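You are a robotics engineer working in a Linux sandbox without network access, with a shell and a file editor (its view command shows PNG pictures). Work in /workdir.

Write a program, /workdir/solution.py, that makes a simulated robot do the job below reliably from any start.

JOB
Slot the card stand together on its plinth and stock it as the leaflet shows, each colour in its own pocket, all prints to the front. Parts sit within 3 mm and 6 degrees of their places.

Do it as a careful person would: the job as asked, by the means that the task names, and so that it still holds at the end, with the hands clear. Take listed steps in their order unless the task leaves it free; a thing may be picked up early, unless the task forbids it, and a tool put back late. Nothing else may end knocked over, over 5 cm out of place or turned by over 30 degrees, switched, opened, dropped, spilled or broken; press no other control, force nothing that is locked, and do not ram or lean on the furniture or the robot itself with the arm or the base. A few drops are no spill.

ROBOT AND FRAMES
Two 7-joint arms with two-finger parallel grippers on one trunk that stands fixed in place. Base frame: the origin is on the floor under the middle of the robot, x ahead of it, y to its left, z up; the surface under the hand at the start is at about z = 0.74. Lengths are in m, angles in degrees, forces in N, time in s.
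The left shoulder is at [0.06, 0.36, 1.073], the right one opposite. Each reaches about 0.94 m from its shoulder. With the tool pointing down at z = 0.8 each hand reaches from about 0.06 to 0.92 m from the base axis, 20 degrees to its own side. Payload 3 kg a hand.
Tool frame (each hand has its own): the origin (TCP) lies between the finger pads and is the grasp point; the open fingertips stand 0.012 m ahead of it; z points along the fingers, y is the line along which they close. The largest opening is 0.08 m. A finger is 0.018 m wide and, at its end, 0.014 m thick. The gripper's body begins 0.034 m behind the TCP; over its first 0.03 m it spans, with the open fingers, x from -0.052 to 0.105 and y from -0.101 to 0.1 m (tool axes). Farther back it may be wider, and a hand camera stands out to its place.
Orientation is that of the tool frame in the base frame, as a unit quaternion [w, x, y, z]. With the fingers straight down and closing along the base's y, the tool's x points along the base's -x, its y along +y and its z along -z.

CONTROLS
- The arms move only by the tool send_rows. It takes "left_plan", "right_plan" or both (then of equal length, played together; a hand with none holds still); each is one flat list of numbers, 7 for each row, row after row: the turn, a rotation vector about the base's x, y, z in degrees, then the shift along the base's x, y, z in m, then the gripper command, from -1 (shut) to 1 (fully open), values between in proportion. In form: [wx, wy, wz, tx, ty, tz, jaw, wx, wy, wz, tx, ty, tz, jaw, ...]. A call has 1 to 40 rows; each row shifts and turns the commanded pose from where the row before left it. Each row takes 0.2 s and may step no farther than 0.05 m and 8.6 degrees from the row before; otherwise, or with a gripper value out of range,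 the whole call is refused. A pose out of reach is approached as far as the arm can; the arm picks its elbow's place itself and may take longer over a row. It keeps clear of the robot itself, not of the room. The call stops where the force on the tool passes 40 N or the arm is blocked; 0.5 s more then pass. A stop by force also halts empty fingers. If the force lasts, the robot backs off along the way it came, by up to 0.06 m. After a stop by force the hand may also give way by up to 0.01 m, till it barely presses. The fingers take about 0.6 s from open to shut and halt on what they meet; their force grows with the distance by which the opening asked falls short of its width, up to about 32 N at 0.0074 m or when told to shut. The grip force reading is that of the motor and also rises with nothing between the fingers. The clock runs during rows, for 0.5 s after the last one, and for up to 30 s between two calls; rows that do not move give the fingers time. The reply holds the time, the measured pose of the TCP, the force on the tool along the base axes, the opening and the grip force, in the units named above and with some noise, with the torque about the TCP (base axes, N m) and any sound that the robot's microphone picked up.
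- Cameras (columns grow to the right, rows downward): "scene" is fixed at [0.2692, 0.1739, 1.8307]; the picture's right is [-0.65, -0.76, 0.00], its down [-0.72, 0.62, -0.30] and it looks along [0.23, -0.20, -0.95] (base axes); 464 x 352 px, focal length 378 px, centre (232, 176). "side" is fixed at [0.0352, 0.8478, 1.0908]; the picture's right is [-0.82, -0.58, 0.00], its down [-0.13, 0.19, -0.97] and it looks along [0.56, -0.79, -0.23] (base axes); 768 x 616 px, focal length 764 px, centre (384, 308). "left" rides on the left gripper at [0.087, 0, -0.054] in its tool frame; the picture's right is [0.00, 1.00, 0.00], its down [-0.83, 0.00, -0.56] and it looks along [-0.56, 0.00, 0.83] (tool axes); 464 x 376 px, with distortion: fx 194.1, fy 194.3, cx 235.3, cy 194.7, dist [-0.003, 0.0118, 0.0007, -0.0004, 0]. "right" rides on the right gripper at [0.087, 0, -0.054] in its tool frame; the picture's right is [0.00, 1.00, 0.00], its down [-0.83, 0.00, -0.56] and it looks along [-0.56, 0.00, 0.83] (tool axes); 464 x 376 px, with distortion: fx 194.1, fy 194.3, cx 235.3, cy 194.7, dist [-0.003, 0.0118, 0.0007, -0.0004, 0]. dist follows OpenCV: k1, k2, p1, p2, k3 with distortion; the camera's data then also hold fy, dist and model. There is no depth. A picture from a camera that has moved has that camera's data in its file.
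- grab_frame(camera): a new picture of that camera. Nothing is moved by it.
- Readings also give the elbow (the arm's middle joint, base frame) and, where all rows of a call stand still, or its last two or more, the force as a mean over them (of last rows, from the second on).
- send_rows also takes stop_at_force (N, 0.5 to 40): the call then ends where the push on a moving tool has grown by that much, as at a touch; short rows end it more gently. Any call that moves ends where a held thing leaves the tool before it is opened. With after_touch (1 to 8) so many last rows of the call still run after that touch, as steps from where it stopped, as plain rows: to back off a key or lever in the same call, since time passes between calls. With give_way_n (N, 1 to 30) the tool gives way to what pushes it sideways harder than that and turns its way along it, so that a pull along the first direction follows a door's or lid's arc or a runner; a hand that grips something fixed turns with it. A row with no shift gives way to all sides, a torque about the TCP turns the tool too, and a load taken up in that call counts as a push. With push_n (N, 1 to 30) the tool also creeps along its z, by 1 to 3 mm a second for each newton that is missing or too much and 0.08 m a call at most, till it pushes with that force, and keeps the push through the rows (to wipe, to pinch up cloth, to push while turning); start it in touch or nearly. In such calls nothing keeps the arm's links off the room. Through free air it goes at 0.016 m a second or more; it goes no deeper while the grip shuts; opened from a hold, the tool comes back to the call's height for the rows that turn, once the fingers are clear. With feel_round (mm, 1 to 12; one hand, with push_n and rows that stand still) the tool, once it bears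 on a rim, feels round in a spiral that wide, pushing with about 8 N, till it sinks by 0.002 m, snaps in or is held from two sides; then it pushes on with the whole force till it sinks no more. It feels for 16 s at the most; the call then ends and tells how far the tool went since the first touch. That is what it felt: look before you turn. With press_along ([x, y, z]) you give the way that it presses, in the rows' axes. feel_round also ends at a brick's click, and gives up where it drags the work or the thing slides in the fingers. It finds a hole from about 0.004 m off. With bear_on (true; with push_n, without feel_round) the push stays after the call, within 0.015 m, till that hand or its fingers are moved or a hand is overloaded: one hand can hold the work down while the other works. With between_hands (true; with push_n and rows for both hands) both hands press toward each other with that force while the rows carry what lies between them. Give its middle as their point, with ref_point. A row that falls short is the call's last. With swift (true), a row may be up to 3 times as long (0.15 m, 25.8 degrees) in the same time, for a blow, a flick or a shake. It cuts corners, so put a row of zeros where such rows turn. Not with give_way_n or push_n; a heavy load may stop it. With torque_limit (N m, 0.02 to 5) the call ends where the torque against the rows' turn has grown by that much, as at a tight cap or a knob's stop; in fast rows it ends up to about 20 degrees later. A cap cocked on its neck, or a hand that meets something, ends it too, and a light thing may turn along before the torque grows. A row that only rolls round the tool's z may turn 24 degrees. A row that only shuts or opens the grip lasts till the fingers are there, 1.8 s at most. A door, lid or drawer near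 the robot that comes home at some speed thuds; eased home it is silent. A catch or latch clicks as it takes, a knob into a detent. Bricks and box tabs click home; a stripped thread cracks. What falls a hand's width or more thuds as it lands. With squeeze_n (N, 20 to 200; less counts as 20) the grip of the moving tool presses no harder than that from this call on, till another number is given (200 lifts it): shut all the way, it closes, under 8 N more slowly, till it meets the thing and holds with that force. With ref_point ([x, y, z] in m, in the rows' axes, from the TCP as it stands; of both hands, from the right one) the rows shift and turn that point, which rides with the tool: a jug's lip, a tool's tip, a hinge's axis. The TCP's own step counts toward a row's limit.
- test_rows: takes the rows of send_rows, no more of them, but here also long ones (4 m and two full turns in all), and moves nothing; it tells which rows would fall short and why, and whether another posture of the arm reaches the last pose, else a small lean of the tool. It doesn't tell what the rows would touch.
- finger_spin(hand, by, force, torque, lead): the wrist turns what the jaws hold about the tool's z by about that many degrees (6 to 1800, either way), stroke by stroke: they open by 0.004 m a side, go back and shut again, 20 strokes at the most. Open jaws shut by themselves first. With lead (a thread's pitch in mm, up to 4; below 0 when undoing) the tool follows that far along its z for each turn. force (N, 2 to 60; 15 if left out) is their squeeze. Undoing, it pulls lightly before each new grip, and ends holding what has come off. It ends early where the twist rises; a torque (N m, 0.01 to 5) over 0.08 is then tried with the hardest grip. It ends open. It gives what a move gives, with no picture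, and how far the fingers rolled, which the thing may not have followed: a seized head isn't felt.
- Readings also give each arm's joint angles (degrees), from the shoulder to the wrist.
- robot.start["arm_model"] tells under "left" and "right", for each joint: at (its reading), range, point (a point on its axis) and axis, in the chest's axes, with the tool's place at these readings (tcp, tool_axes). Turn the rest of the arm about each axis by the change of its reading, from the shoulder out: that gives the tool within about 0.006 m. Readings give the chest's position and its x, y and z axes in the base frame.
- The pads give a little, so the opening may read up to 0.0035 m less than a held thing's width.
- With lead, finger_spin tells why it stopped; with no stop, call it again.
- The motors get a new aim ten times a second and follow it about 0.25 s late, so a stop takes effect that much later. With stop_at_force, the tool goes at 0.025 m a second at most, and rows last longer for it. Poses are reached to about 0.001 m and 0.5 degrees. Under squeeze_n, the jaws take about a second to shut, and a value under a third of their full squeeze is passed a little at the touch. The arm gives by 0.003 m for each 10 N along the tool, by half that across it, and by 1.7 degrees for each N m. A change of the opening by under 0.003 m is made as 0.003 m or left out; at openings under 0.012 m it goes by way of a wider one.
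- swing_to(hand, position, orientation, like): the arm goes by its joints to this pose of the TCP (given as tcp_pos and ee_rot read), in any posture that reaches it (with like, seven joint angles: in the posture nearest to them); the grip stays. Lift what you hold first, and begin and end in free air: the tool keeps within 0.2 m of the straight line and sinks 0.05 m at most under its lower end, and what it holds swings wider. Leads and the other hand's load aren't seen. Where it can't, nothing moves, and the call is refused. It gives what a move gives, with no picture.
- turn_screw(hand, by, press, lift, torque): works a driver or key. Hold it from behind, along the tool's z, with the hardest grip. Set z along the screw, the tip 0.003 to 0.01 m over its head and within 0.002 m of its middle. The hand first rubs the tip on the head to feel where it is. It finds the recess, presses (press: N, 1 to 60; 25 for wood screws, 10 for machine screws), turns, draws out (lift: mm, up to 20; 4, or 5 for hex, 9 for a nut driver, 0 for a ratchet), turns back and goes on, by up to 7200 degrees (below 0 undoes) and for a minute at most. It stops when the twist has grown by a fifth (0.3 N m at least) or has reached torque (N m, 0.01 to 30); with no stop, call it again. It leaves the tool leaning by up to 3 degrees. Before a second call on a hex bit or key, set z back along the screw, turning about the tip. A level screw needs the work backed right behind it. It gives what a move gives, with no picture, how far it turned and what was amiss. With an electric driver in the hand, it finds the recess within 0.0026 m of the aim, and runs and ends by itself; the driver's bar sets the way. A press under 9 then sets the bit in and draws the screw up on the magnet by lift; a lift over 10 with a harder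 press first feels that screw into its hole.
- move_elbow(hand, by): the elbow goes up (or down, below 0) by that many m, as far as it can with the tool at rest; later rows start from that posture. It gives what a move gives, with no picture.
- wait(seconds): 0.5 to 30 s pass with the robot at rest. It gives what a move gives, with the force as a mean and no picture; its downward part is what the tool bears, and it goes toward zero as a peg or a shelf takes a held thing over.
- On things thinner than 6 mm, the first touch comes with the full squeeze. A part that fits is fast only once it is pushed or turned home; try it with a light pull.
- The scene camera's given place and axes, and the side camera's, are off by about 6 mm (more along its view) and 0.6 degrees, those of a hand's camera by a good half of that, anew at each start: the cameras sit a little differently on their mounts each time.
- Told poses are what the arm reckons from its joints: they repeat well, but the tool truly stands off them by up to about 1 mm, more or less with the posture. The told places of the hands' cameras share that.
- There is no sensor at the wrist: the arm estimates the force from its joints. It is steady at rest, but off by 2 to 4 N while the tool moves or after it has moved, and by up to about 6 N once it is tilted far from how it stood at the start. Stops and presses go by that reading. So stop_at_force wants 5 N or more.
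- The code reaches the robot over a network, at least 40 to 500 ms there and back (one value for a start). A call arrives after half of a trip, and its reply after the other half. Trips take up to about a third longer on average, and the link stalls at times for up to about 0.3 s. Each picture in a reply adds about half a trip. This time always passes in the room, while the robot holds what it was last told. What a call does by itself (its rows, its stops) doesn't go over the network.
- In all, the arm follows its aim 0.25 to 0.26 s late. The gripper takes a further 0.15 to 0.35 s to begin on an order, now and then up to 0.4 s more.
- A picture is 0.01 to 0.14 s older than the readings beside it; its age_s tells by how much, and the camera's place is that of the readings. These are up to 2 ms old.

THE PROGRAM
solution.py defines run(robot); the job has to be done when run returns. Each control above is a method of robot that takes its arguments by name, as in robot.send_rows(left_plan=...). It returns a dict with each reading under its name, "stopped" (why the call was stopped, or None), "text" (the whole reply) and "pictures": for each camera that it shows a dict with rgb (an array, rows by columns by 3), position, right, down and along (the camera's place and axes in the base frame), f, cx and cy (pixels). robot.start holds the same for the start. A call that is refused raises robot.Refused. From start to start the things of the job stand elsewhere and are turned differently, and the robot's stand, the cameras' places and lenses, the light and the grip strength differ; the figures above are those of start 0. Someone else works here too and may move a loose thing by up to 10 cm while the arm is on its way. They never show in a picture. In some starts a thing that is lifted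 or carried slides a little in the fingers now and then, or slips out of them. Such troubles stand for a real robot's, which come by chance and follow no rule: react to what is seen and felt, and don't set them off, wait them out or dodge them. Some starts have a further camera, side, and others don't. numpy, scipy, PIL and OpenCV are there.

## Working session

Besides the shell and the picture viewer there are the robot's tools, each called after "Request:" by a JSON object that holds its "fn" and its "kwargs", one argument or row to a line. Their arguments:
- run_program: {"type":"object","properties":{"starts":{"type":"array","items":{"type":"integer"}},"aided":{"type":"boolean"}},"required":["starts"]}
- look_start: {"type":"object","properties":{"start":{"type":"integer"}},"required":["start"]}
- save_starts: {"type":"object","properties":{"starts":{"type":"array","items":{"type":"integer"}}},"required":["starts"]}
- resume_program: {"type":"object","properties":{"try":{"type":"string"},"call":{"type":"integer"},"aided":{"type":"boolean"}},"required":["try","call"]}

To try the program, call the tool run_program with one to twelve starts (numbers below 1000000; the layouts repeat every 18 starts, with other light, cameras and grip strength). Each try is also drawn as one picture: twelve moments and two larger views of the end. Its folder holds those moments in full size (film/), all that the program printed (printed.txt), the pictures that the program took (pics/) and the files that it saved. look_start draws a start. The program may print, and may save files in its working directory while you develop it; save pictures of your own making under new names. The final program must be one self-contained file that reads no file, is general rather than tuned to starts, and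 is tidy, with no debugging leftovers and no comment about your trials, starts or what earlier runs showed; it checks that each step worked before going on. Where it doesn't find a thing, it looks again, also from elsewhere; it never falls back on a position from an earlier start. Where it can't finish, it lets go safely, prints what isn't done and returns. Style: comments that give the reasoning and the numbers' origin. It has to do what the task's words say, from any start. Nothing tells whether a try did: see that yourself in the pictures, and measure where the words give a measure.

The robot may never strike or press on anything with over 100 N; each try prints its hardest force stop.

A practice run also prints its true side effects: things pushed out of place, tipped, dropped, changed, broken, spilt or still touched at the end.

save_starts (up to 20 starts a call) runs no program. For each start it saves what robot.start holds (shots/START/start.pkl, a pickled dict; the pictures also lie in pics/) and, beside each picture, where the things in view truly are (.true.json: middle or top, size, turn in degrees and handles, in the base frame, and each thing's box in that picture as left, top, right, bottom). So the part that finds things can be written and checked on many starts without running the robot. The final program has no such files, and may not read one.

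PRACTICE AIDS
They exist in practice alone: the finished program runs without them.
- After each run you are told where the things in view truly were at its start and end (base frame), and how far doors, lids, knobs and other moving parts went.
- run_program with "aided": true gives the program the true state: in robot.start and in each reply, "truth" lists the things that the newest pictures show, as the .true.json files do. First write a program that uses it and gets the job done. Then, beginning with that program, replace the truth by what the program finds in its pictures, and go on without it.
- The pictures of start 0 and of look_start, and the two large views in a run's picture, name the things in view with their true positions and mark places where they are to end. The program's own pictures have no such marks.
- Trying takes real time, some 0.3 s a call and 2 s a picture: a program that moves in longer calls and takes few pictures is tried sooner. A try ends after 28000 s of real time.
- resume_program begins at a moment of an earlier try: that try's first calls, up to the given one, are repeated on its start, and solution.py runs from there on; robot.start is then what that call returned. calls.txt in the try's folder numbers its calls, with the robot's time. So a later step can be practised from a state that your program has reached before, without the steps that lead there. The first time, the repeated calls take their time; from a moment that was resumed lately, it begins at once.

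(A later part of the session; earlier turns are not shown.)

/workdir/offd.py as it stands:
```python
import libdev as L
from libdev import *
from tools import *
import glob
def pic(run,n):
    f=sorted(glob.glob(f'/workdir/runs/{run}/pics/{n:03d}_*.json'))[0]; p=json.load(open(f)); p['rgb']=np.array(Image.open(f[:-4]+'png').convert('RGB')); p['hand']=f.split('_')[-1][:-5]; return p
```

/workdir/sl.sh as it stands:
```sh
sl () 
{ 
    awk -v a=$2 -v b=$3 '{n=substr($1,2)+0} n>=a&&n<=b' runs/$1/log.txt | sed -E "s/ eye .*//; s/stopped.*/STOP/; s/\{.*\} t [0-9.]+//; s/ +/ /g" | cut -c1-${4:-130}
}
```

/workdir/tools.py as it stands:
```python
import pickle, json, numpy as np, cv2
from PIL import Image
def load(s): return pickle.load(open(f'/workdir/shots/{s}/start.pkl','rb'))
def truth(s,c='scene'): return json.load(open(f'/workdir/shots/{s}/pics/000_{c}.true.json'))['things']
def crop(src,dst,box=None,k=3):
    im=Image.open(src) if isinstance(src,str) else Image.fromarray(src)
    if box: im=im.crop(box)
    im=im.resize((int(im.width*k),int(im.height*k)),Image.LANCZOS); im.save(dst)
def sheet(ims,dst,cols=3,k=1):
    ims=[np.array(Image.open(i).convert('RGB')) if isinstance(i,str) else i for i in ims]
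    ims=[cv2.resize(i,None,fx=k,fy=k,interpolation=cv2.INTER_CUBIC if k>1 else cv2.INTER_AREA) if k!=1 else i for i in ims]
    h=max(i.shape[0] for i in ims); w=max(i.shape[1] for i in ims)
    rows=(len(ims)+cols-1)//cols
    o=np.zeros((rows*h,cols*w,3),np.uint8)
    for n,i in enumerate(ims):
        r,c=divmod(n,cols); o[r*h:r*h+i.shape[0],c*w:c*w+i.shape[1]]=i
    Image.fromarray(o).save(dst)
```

```bash
cd /workdir; cat src/i_watch.py; cat vo.py; cat devlib.py
```

```text
# ---------------------------------------------------------------- knowing where things are

# Places on the table (x, y to the arm's own side) and the tool's tilt for each. Seen from 0.44 m
# they cover all that the arms reach, and every place there from several sides.
SWEEP = ((0.45, 0.1, 5), (0.67, 0.02, 0), (0.71, 0.2, 15), (0.67, 0.48, 15), (0.46, 0.36, 8), (0.34, 0.45, 25))
ON_TABLE = spread((10, 10, 0), (0, 0, 3))  # a thing that lies flat, roughly placed
IN_RACK = spread((0.8, 0.8, 0.3), 0.4)     # the play between the rack's posts
MOUNT = spread(4, 0.5)                     # a hand camera's told place, from the task
STAND = spread(0.4, 0.06)                  # the arm's own error, from posture to posture
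STAND_PLAY = spread((1.5, 1.5, 0.3), (0.05, 0.05, 0.7))  # the loose plinth, from look to look


def seat_play(thing):
    """How far a part that rests in its place can be off, by the room round it."""
    if thing.shape is PACK:
        return spread((2, 2, 0.05), (1, 0.5, 1.5))
    return spread((1.5 if thing.shape is SHELF else 0.4, 0.4, 0.05), 0.5)


class StandMoved(Trouble):
    """The plinth is not where it was last measured."""


class Watch(Cell):
    """Finds the things and keeps track of them."""

    stock = None  # the packs, in the order of the pockets

    def sweep(self, yaw):
        views = []
        for arm in self.arms[::-1]:
            self.park(self.other(arm))
            for x, y, tilt in SWEEP:
                tool = viewing(np.array([x, y * arm.model.side, TABLE]), yaw, tilt, 0.44)
                with contextlib.suppress(NoWay):
                    if arm.model.solve(tool)[1][0] > 0:
                        self.travel(arm, tool)
                        views.append(self.shoot(arm))
        return views

    def calibrate(self, views):
        """Fits the plinth and the cameras' true places on the hands to close views from all sides."""
        plinth, scene = self.scene.plinth, self.scene.known()
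        free = {plinth: ON_TABLE, **{arm.mount: MOUNT for arm in self.arms}}
        trials, guess = [], plinth.local
        for yaw in (0, 90, 180, 270):  # close views settle which side is the front
            for link in free:
                link.local = guess @ turn("z", yaw) if link is plinth else np.eye(4)
            sight = fit(views, [plinth], free, scene, (14, 12, 10, 8, 8, 6, 6, 4, 4, 3, 2, 1.5))
            trials.append((sight[plinth][0], yaw, [link.local for link in free]))
        for link, local in zip(free, max(trials)[2]):
            link.local = local
        free.update({plinth: spread(0.5, 0.1), **{view.stand: STAND for view in views}})
        if fit(views, [plinth], free, scene, (2, 1.5, 1.5))[plinth][0] < 0.7:
            raise Trouble("the plinth is not where it was first seen")

    def survey(self, yaw):
        """Finds everything anew, with the cameras turned by `yaw` for the first look round."""
        scene = self.scene = Scene()
        self.unseen = 270  # the leaflet
        views = self.sweep(yaw)
        if not (scene.find_plinth(views) and scene.find_leaflet(views)):
            raise Trouble("the plinth or the leaflet is not in sight")
        self.unseen = 120  # a cheek in the rack
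        close = []
        for arm in self.arms:
            self.park(self.other(arm))
            close += self.look_round(arm, outline(scene.plinth), 0.21, 4)
        self.calibrate(close)
        views += close
        if not scene.find_rack(views):
            raise Trouble("the rack is not in sight")
        for thing in scene.packs + scene.shelves:
            if not scene.find_loose(thing, views):
                views += self.sweep(yaw + 40)
                if not scene.find_loose(thing, views):
                    raise Trouble(f"the {thing.name} is not in sight")
        scene.find_tray(views)
        scene.find_leaflet(views)
        self.unseen = 0
        close = self.look_round(self.arm_for(scene.rack.T[:3, 3]), outline(scene.rack), 0.3, 2)
        # All things in all views at once pin the cameras down better than the plinth alone does.
        bases = [scene.plinth, scene.rack, *scene.shelves, *scene.packs]
        fit(views + close, bases + scene.racked,
            {**dict.fromkeys(bases, spread((3, 3, 0.3), (0.05, 0.05, 1.5))), **{arm.mount: MOUNT for arm in self.arms},
             **{view.stand: STAND for view in views + close}}, scene.known())
        self.stock = scene.read_map(views) or self.read_map_closely()
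        return views

    def read_map_closely(self):
        leaflet = self.scene.leaflet
        cells = put(leaflet.T, np.array([[x, -1, z] for x, z in MAP_CELLS]) * MM)
        views = self.look_round(self.arm_for(cells[0]), cells, 0.25, 3)
        stock = self.scene.find_leaflet(views) and self.scene.read_map(views)
        if not stock:
            raise Trouble("the leaflet's map cannot be read")
        return stock

    def still_there(self, thing, views, play, enough=0.55, refit=True):
        """Fits a thing, with what rides on it, near its last pose. Says whether it is there,
        or None if the views show too little of it to tell."""
        before = thing.local
        sight = fit(views, self.scene.family(thing), {thing: play}, self.scene.known()).values()
        there = share_of(sight) > enough if sum(count for _, count in sight) >= 25 else None
        if not (there and refit):
            thing.local = before
        return there

    def share(self, thing, views, play):
        """Fits a part, and returns the share of its edges that the views then bear out."""
        return fit(views, [thing], {thing: play}, self.scene.known(), (4, 3, 1.5))[thing][0]

    def best_guess(self, thing, views, play, rivals, rival_play):
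        """Fits a part from its pose and from rival ones. A rival has to do clearly better,
        since labels, creases and shadows bear out some of a wrong pose too."""
        to_beat, best = self.share(thing, views, play) + 0.13, thing.local
        for thing.local in rivals if to_beat < 1 else ():
            now = self.share(thing, views, rival_play)
            if now > to_beat:
                to_beat, best = now, thing.local
        thing.local = best

    def find_in_seat(self, thing, views):
        """A flat part may hang on its slot's rim; a shelf or a pack may have been pushed along."""
        offsets = [shift(z=10.5)] if thing in self.scene.racked else [shift(5), shift(-5)]
        self.best_guess(thing, views, seat_play(thing), [T @ thing.local for T in offsets], seat_play(thing))

    def loose_things(self):
        return [thing for thing in self.scene.shelves + self.scene.packs + self.scene.racked
                if thing.local is not None and thing.parent is None]

    def arm_for(self, place):
        """The arm to look at a place: the one on that side, unless it has a part in its hand."""
        near = self.left if place[1] > 0.1 else self.right
        return self.other(near) if self.load(near) else near

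    def look_about(self, place, distance):
        """Three views of the table round a place, from above anything that may stand there."""
        span = distance - 0.18  # of the table that a view takes in, to either side
        around = np.insert(grid(place[:2, None] + [-span, 1.1 * span], span / 2), 2, TABLE + 0.025, axis=2)
        self.unseen = 120
        try:
            return self.look_round(self.arm_for(place), around.reshape(-1, 3), distance, 3)
        finally:
            self.unseen = 0

    @staticmethod
    def lose(thing):
        if thing.local is not None:
            thing.last, thing.local, thing.parent, thing.read = thing.T, None, None, False

    def search(self, thing):
        """Finds a thing that has left its place: first close by, then all over the table."""
        self.lose(thing)
        place = put(thing.last, thing.shape.middle)
        region = np.clip(place[:2, None] + [-0.16, 0.16], *np.array(Scene.REGION).T[..., None])
        for distance in (0.3, 0.22):
            views = self.look_about(place, distance)
            if self.fell_home(thing, views) or self.scene.find_loose(thing, views, region, (0.02, 0.06, 0.1, 0.15)):
                return self.settle(thing, views)
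        for views in map(self.sweep, (0, 40)):
            if self.scene.find_loose(thing, views, heights=(0.03, 0.08)):
                return self.settle(thing, views)
        raise Trouble(f"the {thing.name} is not to be found")

    def settle(self, thing, views):
        """Mends what a fit leaves open for a flat part: which way round it is, and its tilt and
        height, since a pinch has only 2 mm to spare. Unless the views speak against it, a part that
        is within 12 degrees of level is level, and rests on the ground or on the rack's posts."""
        if thing in self.scene.racked and thing.parent is None:
            fitted, middle = thing.T, pose(thing.shape.middle)
            up = np.round(fitted[2, :3] * 0.5 / np.cos(12 * DEG))
            trials = [(self.share(thing, views, spread(0.3, 0.3)) - 0.12, self.on_ground(thing, fitted, 0))]
            if up.any():
                tilt = pose(axes=Rotation.align_vectors([fitted[2, :3]], [up])[0].as_matrix())
                for sink in (6, 0):
                    thing.local = self.on_ground(thing, fitted @ middle @ tilt @ inv(middle), sink)
                    trials.append((self.share(thing, views, self.play_of(thing, 3)) + sink / 100, thing.local))
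            thing.local = max(trials, key=lambda trial: trial[0])[1]
        if thing.shape is SIGN or thing.shape in BOARDS and thing.parent is None:
            self.scene.orient(thing, views)

    def on_ground(self, thing, T, sink):
        """The lowest pose, at most `sink` mm under this one, in which a part is clear of all else."""
        poses = [raised(T, mm) for mm in np.arange(-sink, 16, 0.25)]
        return poses[np.argmax(self.obstacles(thing).clearance(thing.shape.boxes, poses) > -0.2 * MM)]

    def fell_home(self, thing, views):
        """Among parts of its own colour only its edges show a part, so its seat is tried by those."""
        plinth = self.scene.plinth
        if thing.seat is not None and np.linalg.norm((plinth.T @ thing.seat - thing.last)[:2, 3]) < 0.03:
            thing.local, thing.parent = thing.seat, plinth
            self.find_in_seat(thing, views)
            if self.still_there(thing, views, seat_play(thing), 0.7) and self.scene.colour_fits(thing, views):
                return True
            thing.local, thing.parent = None, None
        return False

    def search_base(self, base):
        """Finds the plinth or the rack anew, and says whether it has moved."""
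        before = base.T
        if not any(self.scene.find_base(base, self.look_about(before[:3, 3], distance)) for distance in (0.34, 0.42)):
            raise Trouble(f"the {base.name} is not to be found")
        return max(apart(before, base.T)) > 1.2

    def review(self, views, *but):
        """Someone may have moved things: looks for each that the views miss in its place."""
        for thing in self.loose_things():
            if thing not in but and self.still_there(thing, views, spread(2, 2), refit=False) is False:
                self.inspect(thing, self.arm_for(thing.T[:3, 3]))

    def play_of(self, thing, mm):
        """How far a part may be from where it was last seen: `mm` if nothing holds it."""
        if thing.parent is self.scene.rack:
            return IN_RACK
        up = abs(thing.T[2, :3]) > 0.9999
        if thing in self.scene.racked and not thing.parent and up.any():  # it is known to be level
            return spread(np.where(up, 0.02, mm), np.where(up, mm, 0.02))
        return seat_play(thing) if thing.parent else spread(mm, mm)

    def inspect(self, thing, arm):
        """Close views of a thing, and its pose from them."""
        for attempt in range(3):
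            if thing in self.scene.racked:
                # Seen edge-on, a flat part would not show where it stands along its slot.
                normal = thing.T[:3, 0 if thing.shape is CHEEK else 1]
                views = self.look_round(arm, outline(thing), 0.2, 1 if thing.parent and not attempt else 2,
                                        lambda d: min(abs(d @ normal), 0.5))
            else:
                views = self.look_round(arm, outline(thing), 0.18, 2)
            # Its dark slot bears out half the edges of a sign that has toppled.
            enough = 0.68 if thing.shape is SIGN and thing.parent is self.scene.plinth else 0.55
            if (self.still_there(thing, views, self.play_of(thing, 4), enough)
                    and self.scene.colour_fits(thing, views)):
                self.settle(thing, views)
                return views + (self.read_label(thing, arm, views) if thing.shape is PACK else [])
            if attempt or not (thing.parent and self.search_base(thing.parent)):
                self.search(thing)
        raise Trouble(f"the {thing.name} does not show clearly")

    def read_label(self, pack, arm, views):
        """Settles which way round a pack is, if need be with more views, which it returns."""
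        self.scene.read_print(pack, views)
        more = []
        while not pack.read and len(more) < 2 and pack.T[2, 1] < 0.5:  # no view gets under a pack
            front = -pack.T[:3, 1]
            marks = put(pack.T, np.array([[x, -14, z] for x in (-15, 15) for z in (-30, 22, 38)]) * MM)
            more.append(self.look_at(arm, marks, 0.15 + 0.04 * len(more), lambda d: 3 * min(d @ front, 0.75)))
            self.still_there(pack, views + more, spread(1, 1))
            self.scene.read_print(pack, views + more)
        return more
# vo.py run:call[:k] ... -> crops round the snapshot's part in all its views, with overlay
from offd import *
import glob,sys
L.note=lambda *a:None
rows=[]
for a in sys.argv[1:]:
    run,call,*k=a.split(':'); k=int(k[0]) if k else 3
    f=sorted(glob.glob(f'runs/{run}/s{int(call):04d}_[mi]_*.pkl'))[0]; J,V=unsnap(f); S=J.scene
    t=[x for x in S.things if tag(x)==f.split('_')[-1][:-4]][0]; ims=[]
    for v in V[:2]:
        c=((v.project(put(t.T,t.shape.middle))+.5)*k).astype(int)
        im=np.pad(ov(v,[t],k,S.known()),((300,300),(300,300),(0,0))); c=np.clip(c,0,np.array(v.size)*k); ims.append(im[c[1]+150:c[1]+450,c[0]+100:c[0]+500])
    rows.append(np.hstack(ims+[0*ims[0]]*(2-len(ims))))
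cv2.imwrite('v/a.png',np.vstack(rows)[...,::-1])
# dev only: appended to the program by build.py; logging, snapshots, resume
import sys; sys.path.insert(0,"/workdir")
import pickle, time, os, sys, traceback
np.set_printoptions(precision=2,suppress=True,linewidth=200)
LOG=open('log.txt','a')
def note(*a):
    print(f'[{Rb.n}]',*a,file=LOG,flush=True)
class Rb:
    n=0; truth=None
    def __init__(s,r): s.r=r; s.start=r.start; s.Refused=r.Refused; Rb.truth=r.start.get('truth')
    def __getattr__(s,k):
        if k.startswith('__'): raise AttributeError(k)
        f=getattr(s.r,k)
        def g(**kw):
            Rb.n+=1
            try: rp=f(**kw)
            except s.Refused as e: note('  REFUSED',k,e); raise
            Rb.truth=rp.get('truth',Rb.truth)
            if k!='grab_frame':
                h=kw.get('hand') or ('left' if 'left_plan' in kw else 'right')
                o={a:b for a,b in kw.items() if not a.endswith('_plan') and a not in('hand','position','orientation','like')}
                extra=[f'{a}:{b}' for a,b in rp.items() if not a.startswith(('left_','right_','chest')) and 'joints allow' not in a and a not in('time_s','text','pictures','truth','stopped')]
                note('  ',k[:5],h[0],len(kw.get(h+'_plan',[]))//7,o or '','t',rp['time_s'],np.round(np.array(rp[h+'_tcp_pos'])*1e3,1),'F',rp[h+'_ft_force'],'gap',round(rp[h+'_finger_gap']*1e3,1),(rp['stopped'] or '')[:150],*extra)
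            return rp
        return g
def ov(v,things,k=2,scene=None):
    im=cv2.resize(np.clip(v.rgb,0,255).astype(np.uint8),None,fx=k,fy=k,interpolation=cv2.INTER_CUBIC); S=solids_of(scene or things)
    for t in things:
        P=v.edge_samples(t,S).points
        for u in v.project(put(t.T,P)):
            x,y=np.round((u+.5)*k-.5).astype(int); im[y,x:x+2]=(255,0,255)
    return im
def save_ov(tag,views,things,scene=None,k=2):
    cv2.imwrite(f'o{Rb.n:04d}_{tag}.jpg',np.hstack([ov(v,things,k,scene) for v in views])[...,::-1],[cv2.IMWRITE_JPEG_QUALITY,92])
def strip(job,f):
    r=job.robot; job.robot=None
    for a in job.arms: a.robot=None
    job.readings.pop('pictures',None)
    try: f()
    finally:
        job.robot=r
        for a in job.arms: a.robot=r
class Pk(pickle.Pickler):
    def persistent_id(s,o):
        if isinstance(o,Shape):
            return next((i for i,x in enumerate(SHAPES) if x is o),None)
        if isinstance(o,type) and globals().get(o.__name__) is o and o.__module__==__name__: return o.__name__
class Un(pickle.Unpickler):
    def persistent_load(s,i): return SHAPES[i] if isinstance(i,int) else globals()[i]
SHAPES=[PLINTH,CHEEK,SIGN,SHELF,PACK,RACK,TRAY,LEAFLET,*BOARDS]
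def snap(job,tag,extra=None):
    def f():
        with open(f's{Rb.n:04d}_{tag}.pkl','wb') as o: Pk(o).dump((job,extra))
    strip(job,f)
def unsnap(path,robot=None):
    job,extra=Un(open(path,'rb')).load(); job.robot=robot
    for a in job.arms:
        a.robot=robot
        if not hasattr(a,'grasp'): a.grasp=Grasp(np.eye(4),a.width,0)
    Rb.n=int(os.path.basename(path)[1:5])
    return job,extra
_fit=fit
def fit(views,shown,free,scene,reaches=(4,3,2,1.5,1.5)):
    b={l:l.local for l in free}; r=_fit(views,shown,free,scene,reaches)
    if sum(c for _,c in r.values())>0: note('    fit',len(views),' '.join(f'{t.name}:{s:.2f}/{int(c)}' for t,(s,c) in r.items()),'|',' '.join(f'{getattr(l,"name",type(l).__name__)}{np.round(to_twist(inv(b[l])@l.local)/np.r_[[MM]*3,[DEG]*3],2)}' for l in list(free)[:3]))
    return r
import copy as _copy
_View_init=View.__init__
def _vi(s,picture,mount,robot): _View_init(s,picture,mount,robot); s.picture=picture
View.__init__=_vi
def _vget(s): return {k:v for k,v in s.__dict__.items() if k not in('rgb','light')}
def _vset(s,d):
    m=Mount(); _View_init(s,d['picture'],m,d['robot']); s.__dict__.update(d)
View.__getstate__=_vget; View.__setstate__=_vset
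def mm(T): return to_twist(T)/np.r_[[MM]*3,[DEG]*3]
def wrap(cls,name,before=None,after=None):
    f=getattr(cls,name)
    def g(s,*a,**k):
        if before: before(s,*a,**k)
        try: r=f(s,*a,**k)
        except Trouble as e:
            if not getattr(e,'seen',0): e.seen=1; note('TROUBLE in',name,':',e)
            raise
        if after: after(s,r,*a,**k)
        return r
    setattr(cls,name,g)
def tag(t): return t.name.replace(' ','')
def _meas(s,V,t,arms):
    P=s.scene.plinth; L=inv(P.T)@t.T; g=min((x@turn('z',y) for x in seats() for y in (0,180)),key=lambda x:np.linalg.norm((x[:2,3]-L[:2,3]))*3+abs(x[2,3]-L[2,3])*.02+apart(x,L)[1]*.01)
    if getattr(s,'cur',None) is not None: g=min((s.cur@turn('z',y) for y in (0,180)),key=lambda x:apart(x,L)[1])
    note('   REL',t.name,mm(inv(s.cur if getattr(s,'cur',None) is not None else g)@L@inv(g)@(s.cur if getattr(s,'cur',None) is not None else g)),'eye',put(inv(P.T),V[-1].eye)*1e3)
    snap(s,'m_'+tag(t),V)
def _adv(s,t,seat): s.cur=seat; note('ADVANCE',t.name); snap(s,'adv_'+tag(t))
wrap(Hands,'measure',after=_meas)
wrap(Job,'advance',before=_adv)
wrap(Watch,'inspect',before=lambda s,t,a:note('  inspect',t.name,a.name),after=lambda s,V,t,a:snap(s,'i_'+tag(t),V))
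wrap(Watch,'search',before=lambda s,t:note('  SEARCH',t.name))
wrap(Hands,'pick',before=lambda s,t,m,V:note('  pick',t.name,m.arm.name,'cost %.1f w %d open %d'%(m.cost,m.grasp.width,m.opening),'at',m.grasp.T[:3,3]*1e3,'dir',m.grasp.T[:3,2],'lean',(t.T@m.grasp.T)[:3,2]))
wrap(Hands,'set_down',before=lambda s,t,m:note('  SETDOWN',t.name,m.goal[:3,3],m.goal[2,:3]))
wrap(Hands,'insert'); wrap(Hands,'heights',after=lambda s,r,*a:note('  heights',r))
wrap(Scene,'_writing',after=lambda s,r,p,V,z:note('    writing',p.name,z,round(r,2)))
wrap(Hands,'recover',before=lambda s:(note('RECOVER'),snap(s,'rec')))
wrap(Planner,'next_move'); wrap(Planner,'aside',after=lambda s,r,t,*w:note('  aside',t.name,bool(r))); 
_bg=Watch.best_guess
def bg(s,t,V,*a):
    global note
    b=t.local; n=note; note=lambda *a:None
    try: _bg(s,t,V,*a)
    finally: note=n
    d=mm(inv(b)@t.local)
    if abs(d).max()>2.5: note('  RIVAL',t.name,d)
Watch.best_guess=bg
_fl=Scene.find_loose
def fl(s,t,V,*a,**k):
    r=_fl(s,t,V,*a,**k); note('   FIND',t.name,r,(put(t.T,t.shape.middle)*1e3,t.T[2,:3]) if r else ''); return r
Scene.find_loose=fl
wrap(Watch,'survey',after=lambda s,V,y:snap(s,'survey',V))
wrap(Watch,'look_about',after=lambda s,V,*a:snap(s,'about',V))
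wrap(Watch,'read_label',after=lambda s,V,p,*a:note('  LABEL',p.name,p.read,len(V),p.T[2,2].round(1)))
wrap(Hands,'tap_in',before=lambda s,t,taps,d:note('  TAPS',t.name,round(d,1)))
wrap(Hands,'post_watcher',after=lambda s,r,*a:len(r)==2 or note('  NOWATCHER'))
wrap(Job,'check_stand',after=lambda s,r:(note('MISPLACED',[t.name for t,_ in s.unseated()]),snap(s,'end')))
wrap(Hands,'centre',before=lambda s,t,m,o:note('  CENTRE',t.name,o*1e3)); wrap(Hands,'feel_foot',before=lambda s,t,g:setattr(s,'b4',t.local),after=lambda s,r,t,g:note('  FOOT',mm(inv(s.b4)@t.local))); wrap(Scene,'_darkness',after=lambda s,r,*a:note('    darkness',round(r,2)))
wrap(Job,'hand_over',before=lambda s,t,m,g:note('  HANDOVER',t.name,m.goal[:3,3],m.goal[2,:3])); wrap(Scene,'_contrast',after=lambda s,r,*a:note('    contrast',round(r,2))); wrap(Job,'install'); wrap(Watch,'search_base',before=lambda s,b:note('  SEARCH base',b.name))
```

```bash
cd /workdir; . ./sl.sh; sl 036_start69 325 362 | cut -c1-220; ls runs/036_start69 | tail -30; ls runs/036_start69/pics | tail -20
```

```text
[325] fit 2 plinth:0.89/117 shelf 1:0.79/102 board 1:0.98/92 board 2:1.00/160 board 3:0.99/198 board 4:0.99/370 cheek 1:0.98/42 ch
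[325] fit 2 plinth:0.90/117 shelf 1:0.78/90 board 1:0.98/94 board 2:1.00/161 board 3:0.99/196 board 4:0.99/371 cheek 1:0.95/42 che
[325] REL shelf 1 [-0.69 0.2 0.01 -0.39 -0.09 -0.75]
[325] ADVANCE shelf 3
[325] inspect shelf 3 right
[326] send_ r 2 t 594.3 [500.3 -18.8 978.6] F [1.9, 0.4, -2.6] gap 15.4 
[327] swing r 0 t 597.2 [ 369.8 -269.6 921.3] F [1.9, -0.5, -2.2] gap 15.4 
[328] send_ r 2 t 598.5 [ 369.1 -269.7 866.2] F [1.3, 0.2, -0.9] gap 15.4 
[329] send_ r 1 t 600.3 [ 369.2 -269.7 866.2] F [1.0, 0.2, -1.6] gap 79.6 
[331] swing r 0 t 603.3 [ 279. -195.1 808.2] F [2.2, 2.7, -2.0] gap 79.6 
[332] send_ r 1 t 604.3 [ 278.9 -195.1 783. ] F [2.0, 2.9, -2.2] gap 79.6 
[333] fit 2 shelf 3:0.92/271 | shelf 3[-1.17 -0.15 -0.39 -0.27 -0.32 -0. ]
[333] fit 2 pink pack:0.94/16 | pink pack[-0.51 0.55 0.67 0.04 0.23 -0.4 ]
[333] fit 2 green pack:1.00/43 | green pack[-1.74 -0.31 0.13 0.05 -0.01 -2.23]
[333] fit 2 blue pack:1.00/80 | blue pack[-1.16 -0.02 0. 0.14 -0.71 0.52]
[333] fit 2 purple pack:0.89/91 | purple pack[-1.66 0.1 -0. -0.51 -0.1 2.48]
[333] pick shelf 3 right cost 2.6 w 5 open 23 at [ 0. 0. 48.] dir [-0. -0.37 -0.93] lean [-0.38 -0.01 -0.93]
[334] send_ r 2 t 607.6 [ 278.9 -195.8 838. ] F [2.8, 3.6, -2.2] gap 79.6 
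[335] swing r 0 t 612.4 [ 366.5 -309. 871.7] F [-0.4, -0.2, -2.9] gap 79.6 
[336] send_ r 1 t 613.4 [ 366.8 -309. 846.8] F [1.5, -0.6, -2.5] gap 79.6 
[337] fit 1 shelf 3:0.91/253 | shelf 3[0.01 0.51 0.68 1.41 0.46 0.09]
[337] fit 3 shelf 3:0.94/474 | shelf 3[-0.1 0.05 0.22 0.68 0.27 0.1 ]
[338] send_ r 1 t 615.7 [ 366.8 -309.2 846.8] F [1.5, -0.7, -2.8] gap 22.7 
[339] send_ r 1 t 616.7 [ 360.1 -309.4 833.3] F [0.3, -0.3, -2.2] gap 22.7 
[340] send_ r 9 [ 345.3 -310. 796.3] F [1.3, -0.4, -2.2] gap 22.7 
[341] send_ r 1 [ 345.3 -310. 796.3] F [1.2, -0.6, -1.9] gap 5.1 
[342] send_ r 4 t 622.6 [ 345.2 -309.9 836.2] F [0.0, -0.2, -3.1] gap 3.7 
[342] heights (np.int64(70), np.int64(35))
[343] send_ r 3 t 624.5 [ 345.2 -310. 926.2] F [2.9, -1.4, -4.0] gap 3.7 
[344] swing r 0 t 631.6 [475.7 -11.4 985.3] F [1.6, -1.1, -2.5] gap 3.7 
[345] send_ r 2 t 632.8 [475.5 -11. 931. ] F [-0.9, 0.9, -0.7] gap 3.7 
[346] fit 1 plinth:0.99/73 board 1:1.00/185 board 2:0.32/137 board 3:1.00/50 board 4:0.76/41 cheek 1:0.95/22 cheek 2:0.95/21 shelf
[347] send_ r 1 t 634.6 [475.9 -11.1 916. ] F [0.9, 0.2, -1.7] gap 3.7 
[348] swing l 0 t 636.3 [611.3 102.1 896.2] F [1.8, 0.1, 0.4] gap 80.1 
[351] fit 2 plinth:0.91/159 shelf 3:0.41/496 board 1:0.85/212 board 2:0.94/94 board 3:0.98/124 board 4:0.93/159 cheek 1:0.93/40 ch
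[351] fit 2 plinth:0.91/160 shelf 3:0.41/496 board 1:0.86/211 board 2:0.93/94 board 3:0.98/124 board 4:0.91/160 cheek 1:0.95/40 ch
[351] TROUBLE in measure : the shelf 3 is not as it should be
[351] RECOVER
[352] send_ r 3 t 642.4 [475.7 -11.2 935.5] F [0.4, -0.7, -2.9] gap 3.7 
[352] ADVANCE shelf 3
[352] heights (np.int64(70), np.int64(35))
[353] swing l 0 t 645.7 [ 387.7 589.9 1100.3] F [1.7, 0.7, -0.7] gap 80.1 
[354] swing r 0 t 647.1 [475.8 -11.1 930.5] F [0.4, 1.2, -1.0] gap 3.7 
[355] fit 1 plinth:1.00/73 board 1:0.99/184 board 2:0.36/136 board 3:1.00/51 board 4:1.00/40 cheek 1:0.91/22 cheek 2:1.00/21 shelf
[356] send_ r 1 t 648.9 [475.6 -10.8 916.2] F [0.6, 0.6, -0.8] gap 3.7 
[357] swing l 0 t 652.3 [610.8 102.4 891.5] F [3.6, 0.7, 1.8] gap 80.1 
[360] fit 2 plinth:0.90/158 shelf 3:0.44/502 board 1:0.87/209 board 2:0.92/96 board 3:1.00/128 board 4:0.95/153 cheek 1:0.91/45 ch
[360] fit 2 plinth:0.90/159 shelf 3:0.43/503 board 1:0.86/207 board 2:0.92/96 board 3:1.00/124 board 4:0.95/152 cheek 1:0.88/40 ch
[360] TROUBLE in measure : the shelf 3 is not as it should be
[360] RECOVER
[361] send_ r 3 t 658.9 [475.9 -11.1 935.6] F [-0.8, 1.5, -1.9] gap 3.7 
[361] ADVANCE shelf 3
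[361] heights (np.int64(70), np.int64(34))
[362] swing l 0 t 662.2 [ 387.1 590.1 1100. ] F [1.6, 0.7, -1.1] gap 80.1 
s0215_m_board3.pkl
s0218_i_board4.pkl
s0236_m_board4.pkl
s0240_m_board4.pkl
s0244_m_board4.pkl
s0252_adv_shelf2.pkl
s0252_m_board4.pkl
s0259_i_shelf2.pkl
s0281_m_shelf2.pkl
s0285_m_shelf2.pkl
s0291_adv_shelf1.pkl
s0291_m_shelf2.pkl
s0298_i_shelf1.pkl
s0315_m_shelf1.pkl
s0319_m_shelf1.pkl
s0325_adv_shelf3.pkl
s0325_m_shelf1.pkl
s0333_i_shelf3.pkl
s0351_rec.pkl
s0352_adv_shelf3.pkl
s0360_rec.pkl
s0361_adv_shelf3.pkl
s0369_rec.pkl
s0370_adv_shelf3.pkl
s0378_rec.pkl
s0379_adv_shelf3.pkl
s0387_rec.pkl
s0388_adv_shelf3.pkl
s0396_rec.pkl
solution.py
421_left.json
421_left.png
425_right.json
425_right.png
428_left.json
428_left.png
430_right.json
430_right.png
431_left.json
431_left.png
435_right.json
435_right.png
438_left.json
438_left.png
439_right.json
439_right.png
440_left.json
440_left.png
446_right.json
446_right.png
```

```bash
cd /workdir; ls runs/036_start69/pics | tr '\n' ' ' | tail -c 1500; cat runs/036_start69/calls.txt | sed -n 335,353p | cut -c1-200
```

```text
.png 279_right.json 279_right.png 287_left.json 287_left.png 288_right.json 288_right.png 291_right.json 291_right.png 295_right.json 295_right.png 299_right.json 299_right.png 311_right.json 311_right.png 317_left.json 317_left.png 318_right.json 318_right.png 319_left.json 319_left.png 322_right.json 322_right.png 323_left.json 323_left.png 328_right.json 328_right.png 329_left.json 329_left.png 335_right.json 335_right.png 337_right.json 337_right.png 340_right.json 340_right.png 350_right.json 350_right.png 353_left.json 353_left.png 354_right.json 354_right.png 355_left.json 355_left.png 358_right.json 358_right.png 359_left.json 359_left.png 364_right.json 364_right.png 365_left.json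 365_left.png 371_right.json 371_right.png 374_right.json 374_right.png 378_right.json 378_right.png 388_right.json 388_right.png 391_left.json 391_left.png 392_right.json 392_right.png 393_left.json 393_left.png 397_right.json 397_right.png 400_left.json 400_left.png 401_right.json 401_right.png 402_left.json 402_left.png 406_right.json 406_right.png 410_left.json 410_left.png 411_right.json 411_right.png 412_left.json 412_left.png 416_right.json 416_right.png 419_left.json 419_left.png 420_right.json 420_right.png 421_left.json 421_left.png 425_right.json 425_right.png 428_left.json 428_left.png 430_right.json 430_right.png 431_left.json 431_left.png 435_right.json 435_right.png 438_left.json 438_left.png 439_right.json 439_right.png 440_left.json 440_left.png 446_right.json 446_right.png 335 612.4 s swing_to
336 613.4 s send_rows
337 613.7 s grab_frame
338 615.7 s send_rows
339 616.7 s send_rows
340 619.3 s send_rows
341 620.9 s send_rows
342 622.6 s send_rows
343 624.5 s send_rows
344 631.6 s swing_to
345 632.8 s send_rows
346 633.1 s grab_frame
347 634.6 s send_rows
348 636.3 s swing_to
349 636.6 s grab_frame
350 637.1 s grab_frame
351 637.6 s grab_frame
352 642.4 s send_rows
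353 645.7 s swing_to
```

```bash
cd /workdir; cat > t69.py <<'E'
from offd import *
import json
L.note=lambda *a:None
d='runs/036_start69/pics/'
ims=[cv2.resize(cv2.imread(d+n+'.png'),None,fx=1.6,fy=1.6,interpolation=cv2.INTER_CUBIC) for n in ('378_right','388_right','392_right','393_left')]
cv2.imwrite('v/a.png',np.vstack([np.hstack(ims[:2]),np.hstack(ims[2:])]))
E
python t69.py
```

```text
(no output)
```

View /workdir/v/a.png

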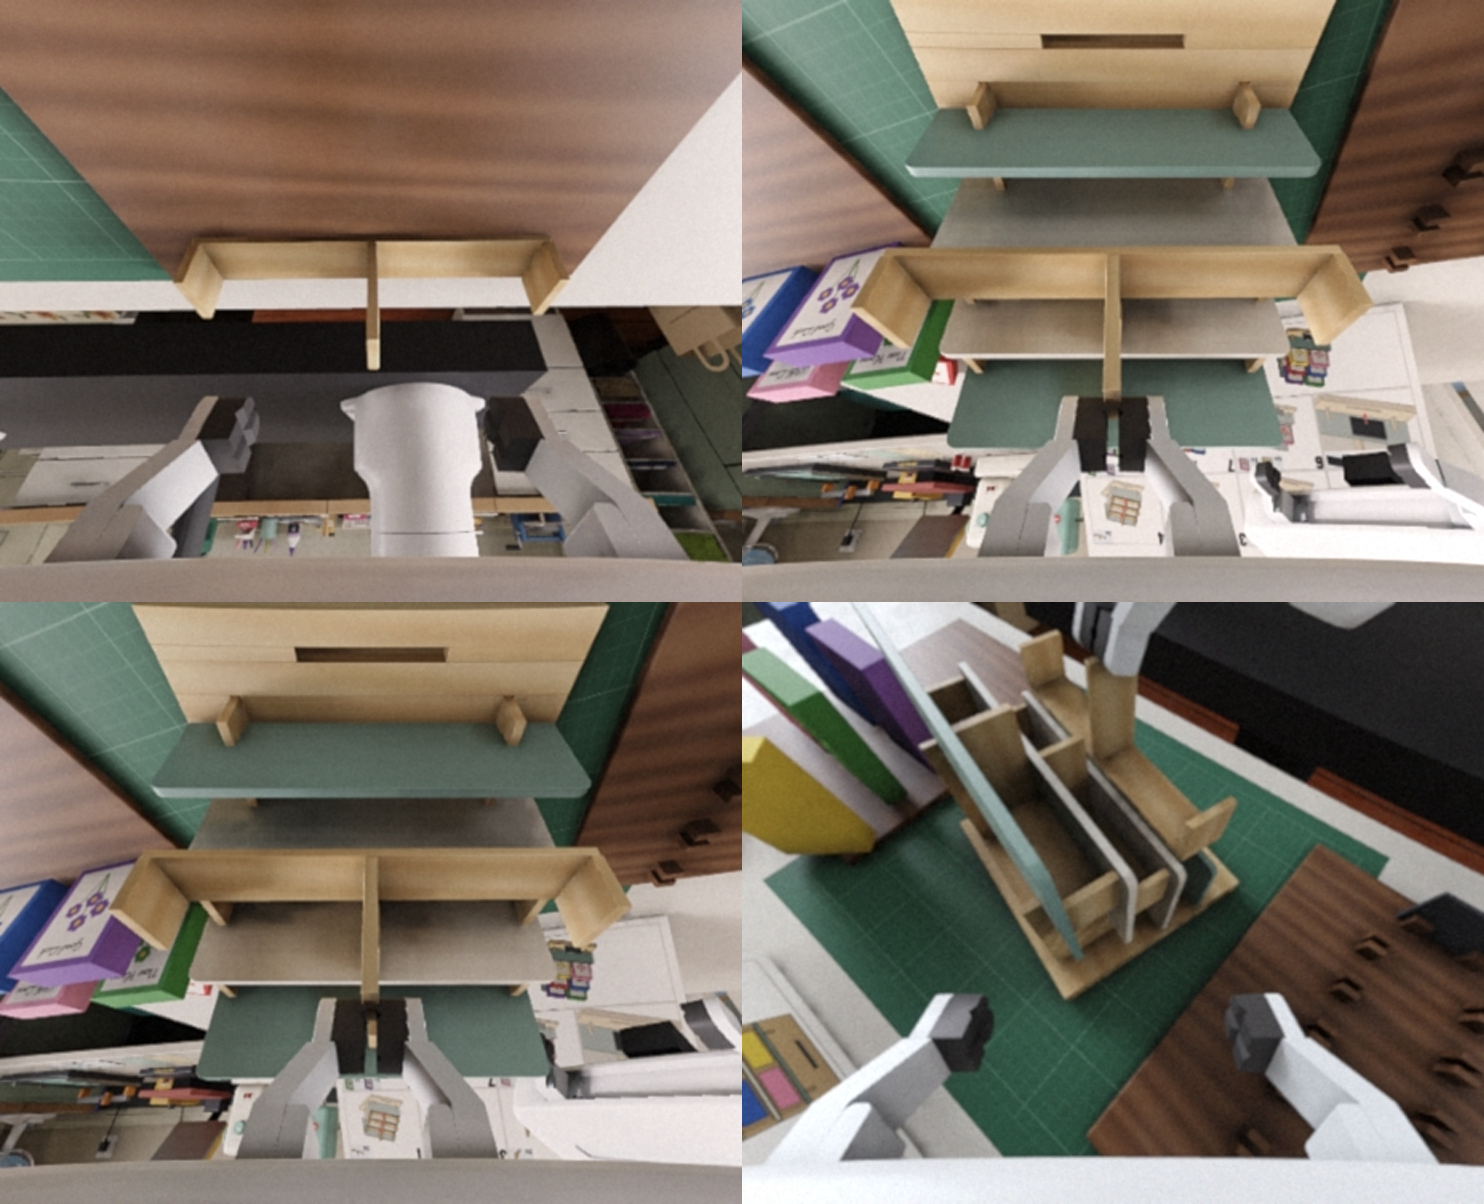

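```bash
cd /workdir; cat src/d_sight.py; cat offd.py; cat runs/036_start69/pics/392_right.json; grep -n "def shoot" -A14 src/g_cell.py
```

```text
# ---------------------------------------------------------------- pictures and exact poses

class Link:
    """A pose that rides on a parent (an arm or another link) or stands in the base frame."""

    def __init__(self, local=None, parent=None):
        self.local, self.parent = local, parent

    @property
    def chain(self):
        return (self.parent.chain if self.parent else []) + [self]

    @property
    def T(self):
        return self.parent.T @ self.local if self.parent else self.local

    def attach(self, parent):
        self.local, self.parent = inv(parent.T) @ self.T if parent else self.T, parent


class Thing(Link):
    def __init__(self, name, shape, colour):
        super().__init__()
        self.name, self.shape, self.colour = name, shape, colour
        self.seat = None   # where it belongs on the plinth, once its turn has come
        self.last = None   # where it was when it was lost from sight
        self.read = False  # whether its print has shown which way is up


def solids_of(things):
    return Solids([(thing.shape.boxes, thing.T) for thing in things])


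# Hue (degrees), saturation and value that each material spans once white is balanced, as measured
# under many lights. The first entry that fits a pixel names it.
KINDS = {"pink": (-58, -4, 0.13, 0.52, 0.22, 2), "red": (-8, 9, 0.4, 1, 0.15, 2),
         "yellow": (45, 68, 0.38, 1, 0.2, 2), "green": (92, 130, 0.26, 1, 0.1, 2),
         "blue": (205, 244, 0.26, 1, 0.08, 2), "purple": (252, 300, 0.22, 1, 0.08, 2),
         "wood": (30, 50, 0.18, 0.62, 0.35, 2), "pale": (28, 66, 0.09, 0.3, 0.6, 2),
         "brown": (8, 30, 0.1, 1, 0.16, 0.85), "mat": (135, 165, 0.24, 0.7, 0.16, 2),
         "teal": (110, 190, 0.1, 0.24, 0.2, 2), "white": (-60, 300, 0, 0.2, 0.33, 2),
         "dark": (-60, 300, 0, 1, 0, 0.33)}
NAMES = list(KINDS) + ["other", "hidden", "print"]
HIDDEN = NAMES.index("hidden")
PACK_COLOURS = tuple(NAMES[:6])
GLEAM = 118  # the dark sign stays under this grey level even where it gleams; wood and card exceed it
GAMMA = 2.1  # of the cameras' grey levels, near that of sRGB


def white_of(rgb):
    """The colour cast: table, leaflet and fingers make near-white the commonest pale colour."""
    pale = rgb[::3, ::3].reshape(-1, 3)
    pale = pale[(pale.max(1) < 250) & (pale.min(1) > 60)]
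    casts, cast = np.log(pale[:, ::2] / pale[:, 1:2]), np.array([0.04, -0.05])
    for radius in (0.2, 0.15, 0.1, 0.06, 0.04, 0.04):
        near = np.linalg.norm(casts - cast, axis=1) < radius
        cast = casts[near].mean(0) if near.any() else cast
    return np.exp([cast[0], 0, cast[1]])


class Mount(Link):
    """What all pictures of a camera share: its error against the told place, and its cast."""

    def __init__(self):
        super().__init__(np.eye(4))
        self.casts = []


Samples = collections.namedtuple("Samples", "points at normals outline")


def beside(samples, at, normals, reach):
    """Which samples have one of these edge pixels within reach, running the same way."""
    across, along = [np.subtract((samples.at * way).sum(1)[:, None], way @ at.T)
                     for way in (samples.normals, samples.normals[:, ::-1] * [1, -1])]
    return ((abs(across) < reach) & (abs(along) < 2.5) & (abs(samples.normals @ normals.T) > 0.8)).any(1)


class View:
    """One picture, freed of its distortion; `robot` holds the boxes of what moves and hides."""

    def __init__(self, picture, mount, robot):
        # The told centre counts from the picture's corner, OpenCV from the first pixel's middle.
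        self.focal = np.array([picture["f"], picture.get("fy", picture["f"])])
        self.centre = np.array([picture["cx"], picture["cy"]]) - 0.5
        K = np.r_[np.c_[np.diag(self.focal), self.centre], [[0, 0, 1]]]
        rgb = np.asarray(picture["rgb"], np.float32)
        self.size = rgb.shape[1::-1]
        maps = cv2.initUndistortRectifyMap(K, np.array(picture.get("dist", [0.0] * 5), float), None, K,
                                           self.size, cv2.CV_32FC1)
        self.rgb = cv2.remap(rgb, *maps, cv2.INTER_CUBIC, borderMode=cv2.BORDER_REPLICATE).clip(0)
        # The lens blurs light, not grey levels; in those a bright part would look 0.9 pixels too wide.
        self.light = (self.rgb / 255) ** GAMMA
        axes = Rotation.from_matrix(np.c_[picture["right"], picture["down"], picture["along"]])
        # The chain from the base frame to the camera; `stand` can take up an error of the arm.
        self.mount = mount
        self.stand = Link(np.eye(4), mount)
        self.base = Link(inv(pose(picture["position"], axes.as_matrix())), self.stand)
        self.robot = robot
        mount.casts.append(white_of(rgb))
        self.cast = np.median(mount.casts, 0)
        balanced = cv2.GaussianBlur(self.rgb, (0, 0), 0.6) / (255 * self.cast)
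        hue, sat, val = cv2.split(cv2.cvtColor(balanced.astype(np.float32), cv2.COLOR_RGB2HSV))
        hue = (hue + 60) % 360 - 60
        fits = [(hue >= a) & (hue <= b) & (sat >= c) & (sat <= d) & (val >= e) & (val <= f)
                for a, b, c, d, e, f in KINDS.values()]
        self.kinds = np.select(fits, range(len(fits)), NAMES.index("other")).astype(np.uint8)
        # Where the mat meets wood, the blur mixes a thin line of the green pack's hue.
        mat, wood = [cv2.dilate(np.uint8(self.shows(*names)), np.ones((5, 5))) > 0
                     for names in (("mat", "teal"), ("wood", "pale", "brown"))]
        self.kinds[self.shows("green") & mat & wood] = NAMES.index("other")

    def shows(self, *names):
        return np.isin(self.kinds, [NAMES.index(name) for name in names])

    @property
    def eye(self):
        return inv(self.base.T)[:3, 3]

    def pixels(self, points):
        """Where points in the camera's frame are seen."""
        return points[..., :2] / np.maximum(points[..., 2:], 0.01) * self.focal + self.centre

    def project(self, points):
        return self.pixels(put(self.base.T, points))

    def cover(self, solids):
        """Mask of the pixels that these boxes cover, and one pixel more."""
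        mask = np.zeros(self.kinds.shape, np.uint8)
        for corners in put(self.base.T, solids.corners):
            if corners[:, 2].max() > 0.02:
                cv2.fillConvexPoly(mask, cv2.convexHull(self.pixels(corners).round().astype(np.int32)), 1)
        return cv2.dilate(mask, np.ones((3, 3))) > 0

    def edge_samples(self, thing, solids):
        """Points on the thing's edges that are in sight, 4 pixels apart."""
        edges, T, eye = thing.shape.edges, thing.T, self.eye
        ends = self.project(put(T, edges[:, :2]))
        run = ends[:, 1] - ends[:, 0]
        length = np.linalg.norm(run, axis=1)
        facing = (np.einsum("nfi,ni->nf", edges[:, 2:], put(inv(T), eye) - edges[:, 0]) > 0).sum(1)
        counts = np.clip(length / 4 - 0.3, 0, 80).astype(int) * (facing > 0)
        edge = np.repeat(np.arange(len(edges)), counts)
        share = np.concatenate([(np.arange(n) + 0.65) / (n + 0.3) for n in counts])
        points = edges[edge, 0] + (edges[edge, 1] - edges[edge, 0]) * share[:, None]
        outside = put(T, points + edges[edge, 2:].sum(1) * 0.3 * MM)
        at = self.project(outside)
        keep = (at > 8).all(1) & (at < np.array(self.size) - 9).all(1) & (put(self.base.T, outside)[:, 2] > 0.03)
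        keep[keep] = ~solids.hide(outside[keep], eye) & ~self.robot.hide(outside[keep], eye)
        edge = edge[keep]
        return Samples(points[keep], at[keep], run[edge, ::-1] * [-1, 1] / length[edge, None], facing[edge] == 1)

    def distinct_samples(self, shown, scene, reach):
        """For each thing shown, the edge points and normals that no other edge runs close beside."""
        solids = solids_of(scene)
        seen = {thing: self.edge_samples(thing, solids) for thing in shown}
        if any(len(samples.at) for samples in seen.values()):
            seen.update({thing: self.edge_samples(thing, solids) for thing in scene if thing not in seen})
        for thing in shown:
            own, others = seen[thing], [samples for other, samples in seen.items() if other is not thing]
            # Of a thing's own edges its outline is the clearer, so only a crease gives way to that.
            doubtful = ~own.outline & beside(own, own.at[own.outline], own.normals[own.outline], max(3, reach + 1))
            if others:
                doubtful |= beside(own, np.concatenate([samples.at for samples in others]),
                                   np.concatenate([samples.normals for samples in others]), min(3, reach + 1))
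            if not doubtful.all():
                yield thing, own.points[~doubtful], own.normals[~doubtful]

    def find_edges(self, at, normals, reach):
        """The sharpest change of colour within reach across each pixel place, and a weight."""
        steps = np.arange(-reach - 1, reach + 1.01, 0.25)
        grid = (at[:, None, None] + normals[:, None, None] * steps[:, None]
                + (normals[:, ::-1] * [1, -1])[:, None, None] * np.linspace(-2, 2, 5)[:, None, None])
        grid = grid.reshape(len(at), -1, 2).astype(np.float32)
        light = cv2.remap(self.light, grid, None, cv2.INTER_CUBIC).reshape(len(at), 5, -1, 3).mean(1)
        # Back to grey levels, by one factor for each profile, which leaves its shape as it is.
        profile = light * 255 / GAMMA / light.mean(1, keepdims=True).clip(0.002) ** (1 - 1 / GAMMA)
        slope, steps = np.linalg.norm(profile[:, 6:] - profile[:, :-6], axis=2), steps[4:-4]
        before, here, after = slope[:, :-2], slope[:, 1:-1], slope[:, 2:]
        merit = here * (here >= before) * (here > after) * np.exp(-0.5 * (steps / (0.7 * reach)) ** 2)
        best = np.arange(len(at)), merit.argmax(1)
        bend = before[best] - 2 * here[best] + after[best] - 1e-9
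        offset = steps[best[1]] + 0.125 * np.clip((before[best] - after[best]) / bend, -1, 1)
        # Grain gives slopes of up to about 6 grey levels; from 30 on an edge is certain.
        return at + normals * offset[:, None], np.clip((here[best] - 6) / 24, 0, 1) * (merit[best] > 0)


def spread(mm, degrees):
    """How far a pose may be off: one number or three for the shifts, and so for the turns."""
    return np.r_[np.broadcast_to(mm, 3) * MM, np.broadcast_to(degrees, 3) * DEG] + 1e-7


def fit(views, shown, free, scene, reaches=(4, 3, 2, 1.5, 1.5)):
    """Moves the links in `free` (each with its spread) until the edges of the things `shown` lie
    on edges in the views; `scene` lists all that can hide them. Returns for each shown thing the
    share of its edge samples that found an edge, and their number."""
    column = {link: 6 * i for i, link in enumerate(free)}
    guess = [inv(link.local) for link in free]
    stiffness = np.concatenate(list(free.values())) ** -2
    for reach in reaches:
        marks = [(view, thing, points, normals, *view.find_edges(view.project(put(thing.T, points)), normals, reach))
                 for view in views for thing, points, normals in view.distinct_samples(shown, scene, reach)]
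        for _ in range(3):
            H = np.diag(stiffness)
            pull = stiffness * np.concatenate([to_twist(G @ link.local) for G, link in zip(guess, free)])
            tally = {thing: np.zeros(2) for thing in shown}
            for view, thing, points, normals, found, weights in marks:
                chain, stages = view.base.chain + thing.chain, []
                for link in chain[::-1]:
                    stages.insert(0, points)
                    points = put(link.local, points)
                miss = ((view.pixels(points) - found) * normals).sum(1)
                scaled = normals * view.focal / points[:, 2:]
                lever = np.c_[scaled, -(scaled * points[:, :2]).sum(1) / points[:, 2]]
                J = np.zeros((len(points), len(pull)))
                for link, stage in zip(chain, stages):
                    lever = lever @ link.local[:3, :3]
                    if link in column:
                        J[:, column[link]:column[link] + 6] = np.c_[lever, np.cross(stage, lever)]
                # Neighbouring samples share their errors, so each counts as good to 0.7 pixels.
                trust = weights / (1 + (miss / (0.3 * reach)) ** 2) / 0.7 ** 2
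                H += J.T @ (J * trust[:, None])
                pull += J.T @ (trust * miss)
                tally[thing] += ((weights > 0.1) & (abs(miss) < 1)).sum(), len(miss)
            for link, move in zip(free, np.linalg.solve(H, -pull).reshape(-1, 6)):
                link.local = link.local @ from_twist(move)
    return {thing: (good / max(count, 1), count) for thing, (good, count) in tally.items()}


def share_of(sights):
    """The share of all their edge samples that fits of several things bore out."""
    return sum(share * count for share, count in sights) / max(sum(count for _, count in sights), 1)


import libdev as L
from libdev import *
from tools import *
import glob
def pic(run,n):
    f=sorted(glob.glob(f'/workdir/runs/{run}/pics/{n:03d}_*.json'))[0]; p=json.load(open(f)); p['rgb']=np.array(Image.open(f[:-4]+'png').convert('RGB')); p['hand']=f.split('_')[-1][:-5]; return p
{"position": [0.3788, 0.0154, 0.9328], "right": [0.2672, 0.9636, 0.0018], "down": [0.5348, -0.1498, 0.8316], "along": [0.8017, -0.2213, -0.5554], "f": 194.1, "cx": 235.3, "cy": 194.7, "fy": 194.3, "dist": [-0.003, 0.0118, 0.0007, -0.0004, 0], "model": "radial", "age_s": 0.014}178:    def shoot(self, arm):
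179-        """A picture from a hand's camera."""
180-        other, wider = self.other(arm), np.array([-2, 2]) * MM
181-        balls, radii = other.model.balls(other.joints)
182-        robot = Solids([(np.r_[OWN_PALM, finger_boxes(arm.gap) + wider], arm.tool),
183-                        (hand_boxes(other.gap) + 1.5 * wider, other.tool)]
184-                       + [(np.tile([-0.8 * r, 0.8 * r], (1, 3, 1)), pose(p)) for p, r in zip(balls[0], radii)])
185-        return View(self.robot.grab_frame(camera=arm.name)["pictures"][arm.name], arm.mount, robot)
186-
187-    def viewpoints(self, arm, points, distance, merit=None, beside=()):
188-        """Tool poses to see the points from, the best first. `merit` rates the directions from
189-        them to the camera, and `beside` lists postures that the other arm is going to take."""
190-        middle = points.mean(0)
191-        tools = pose(middle) @ viewings(distance)
192-        postures, reach = arm.model.solve(tools)
```

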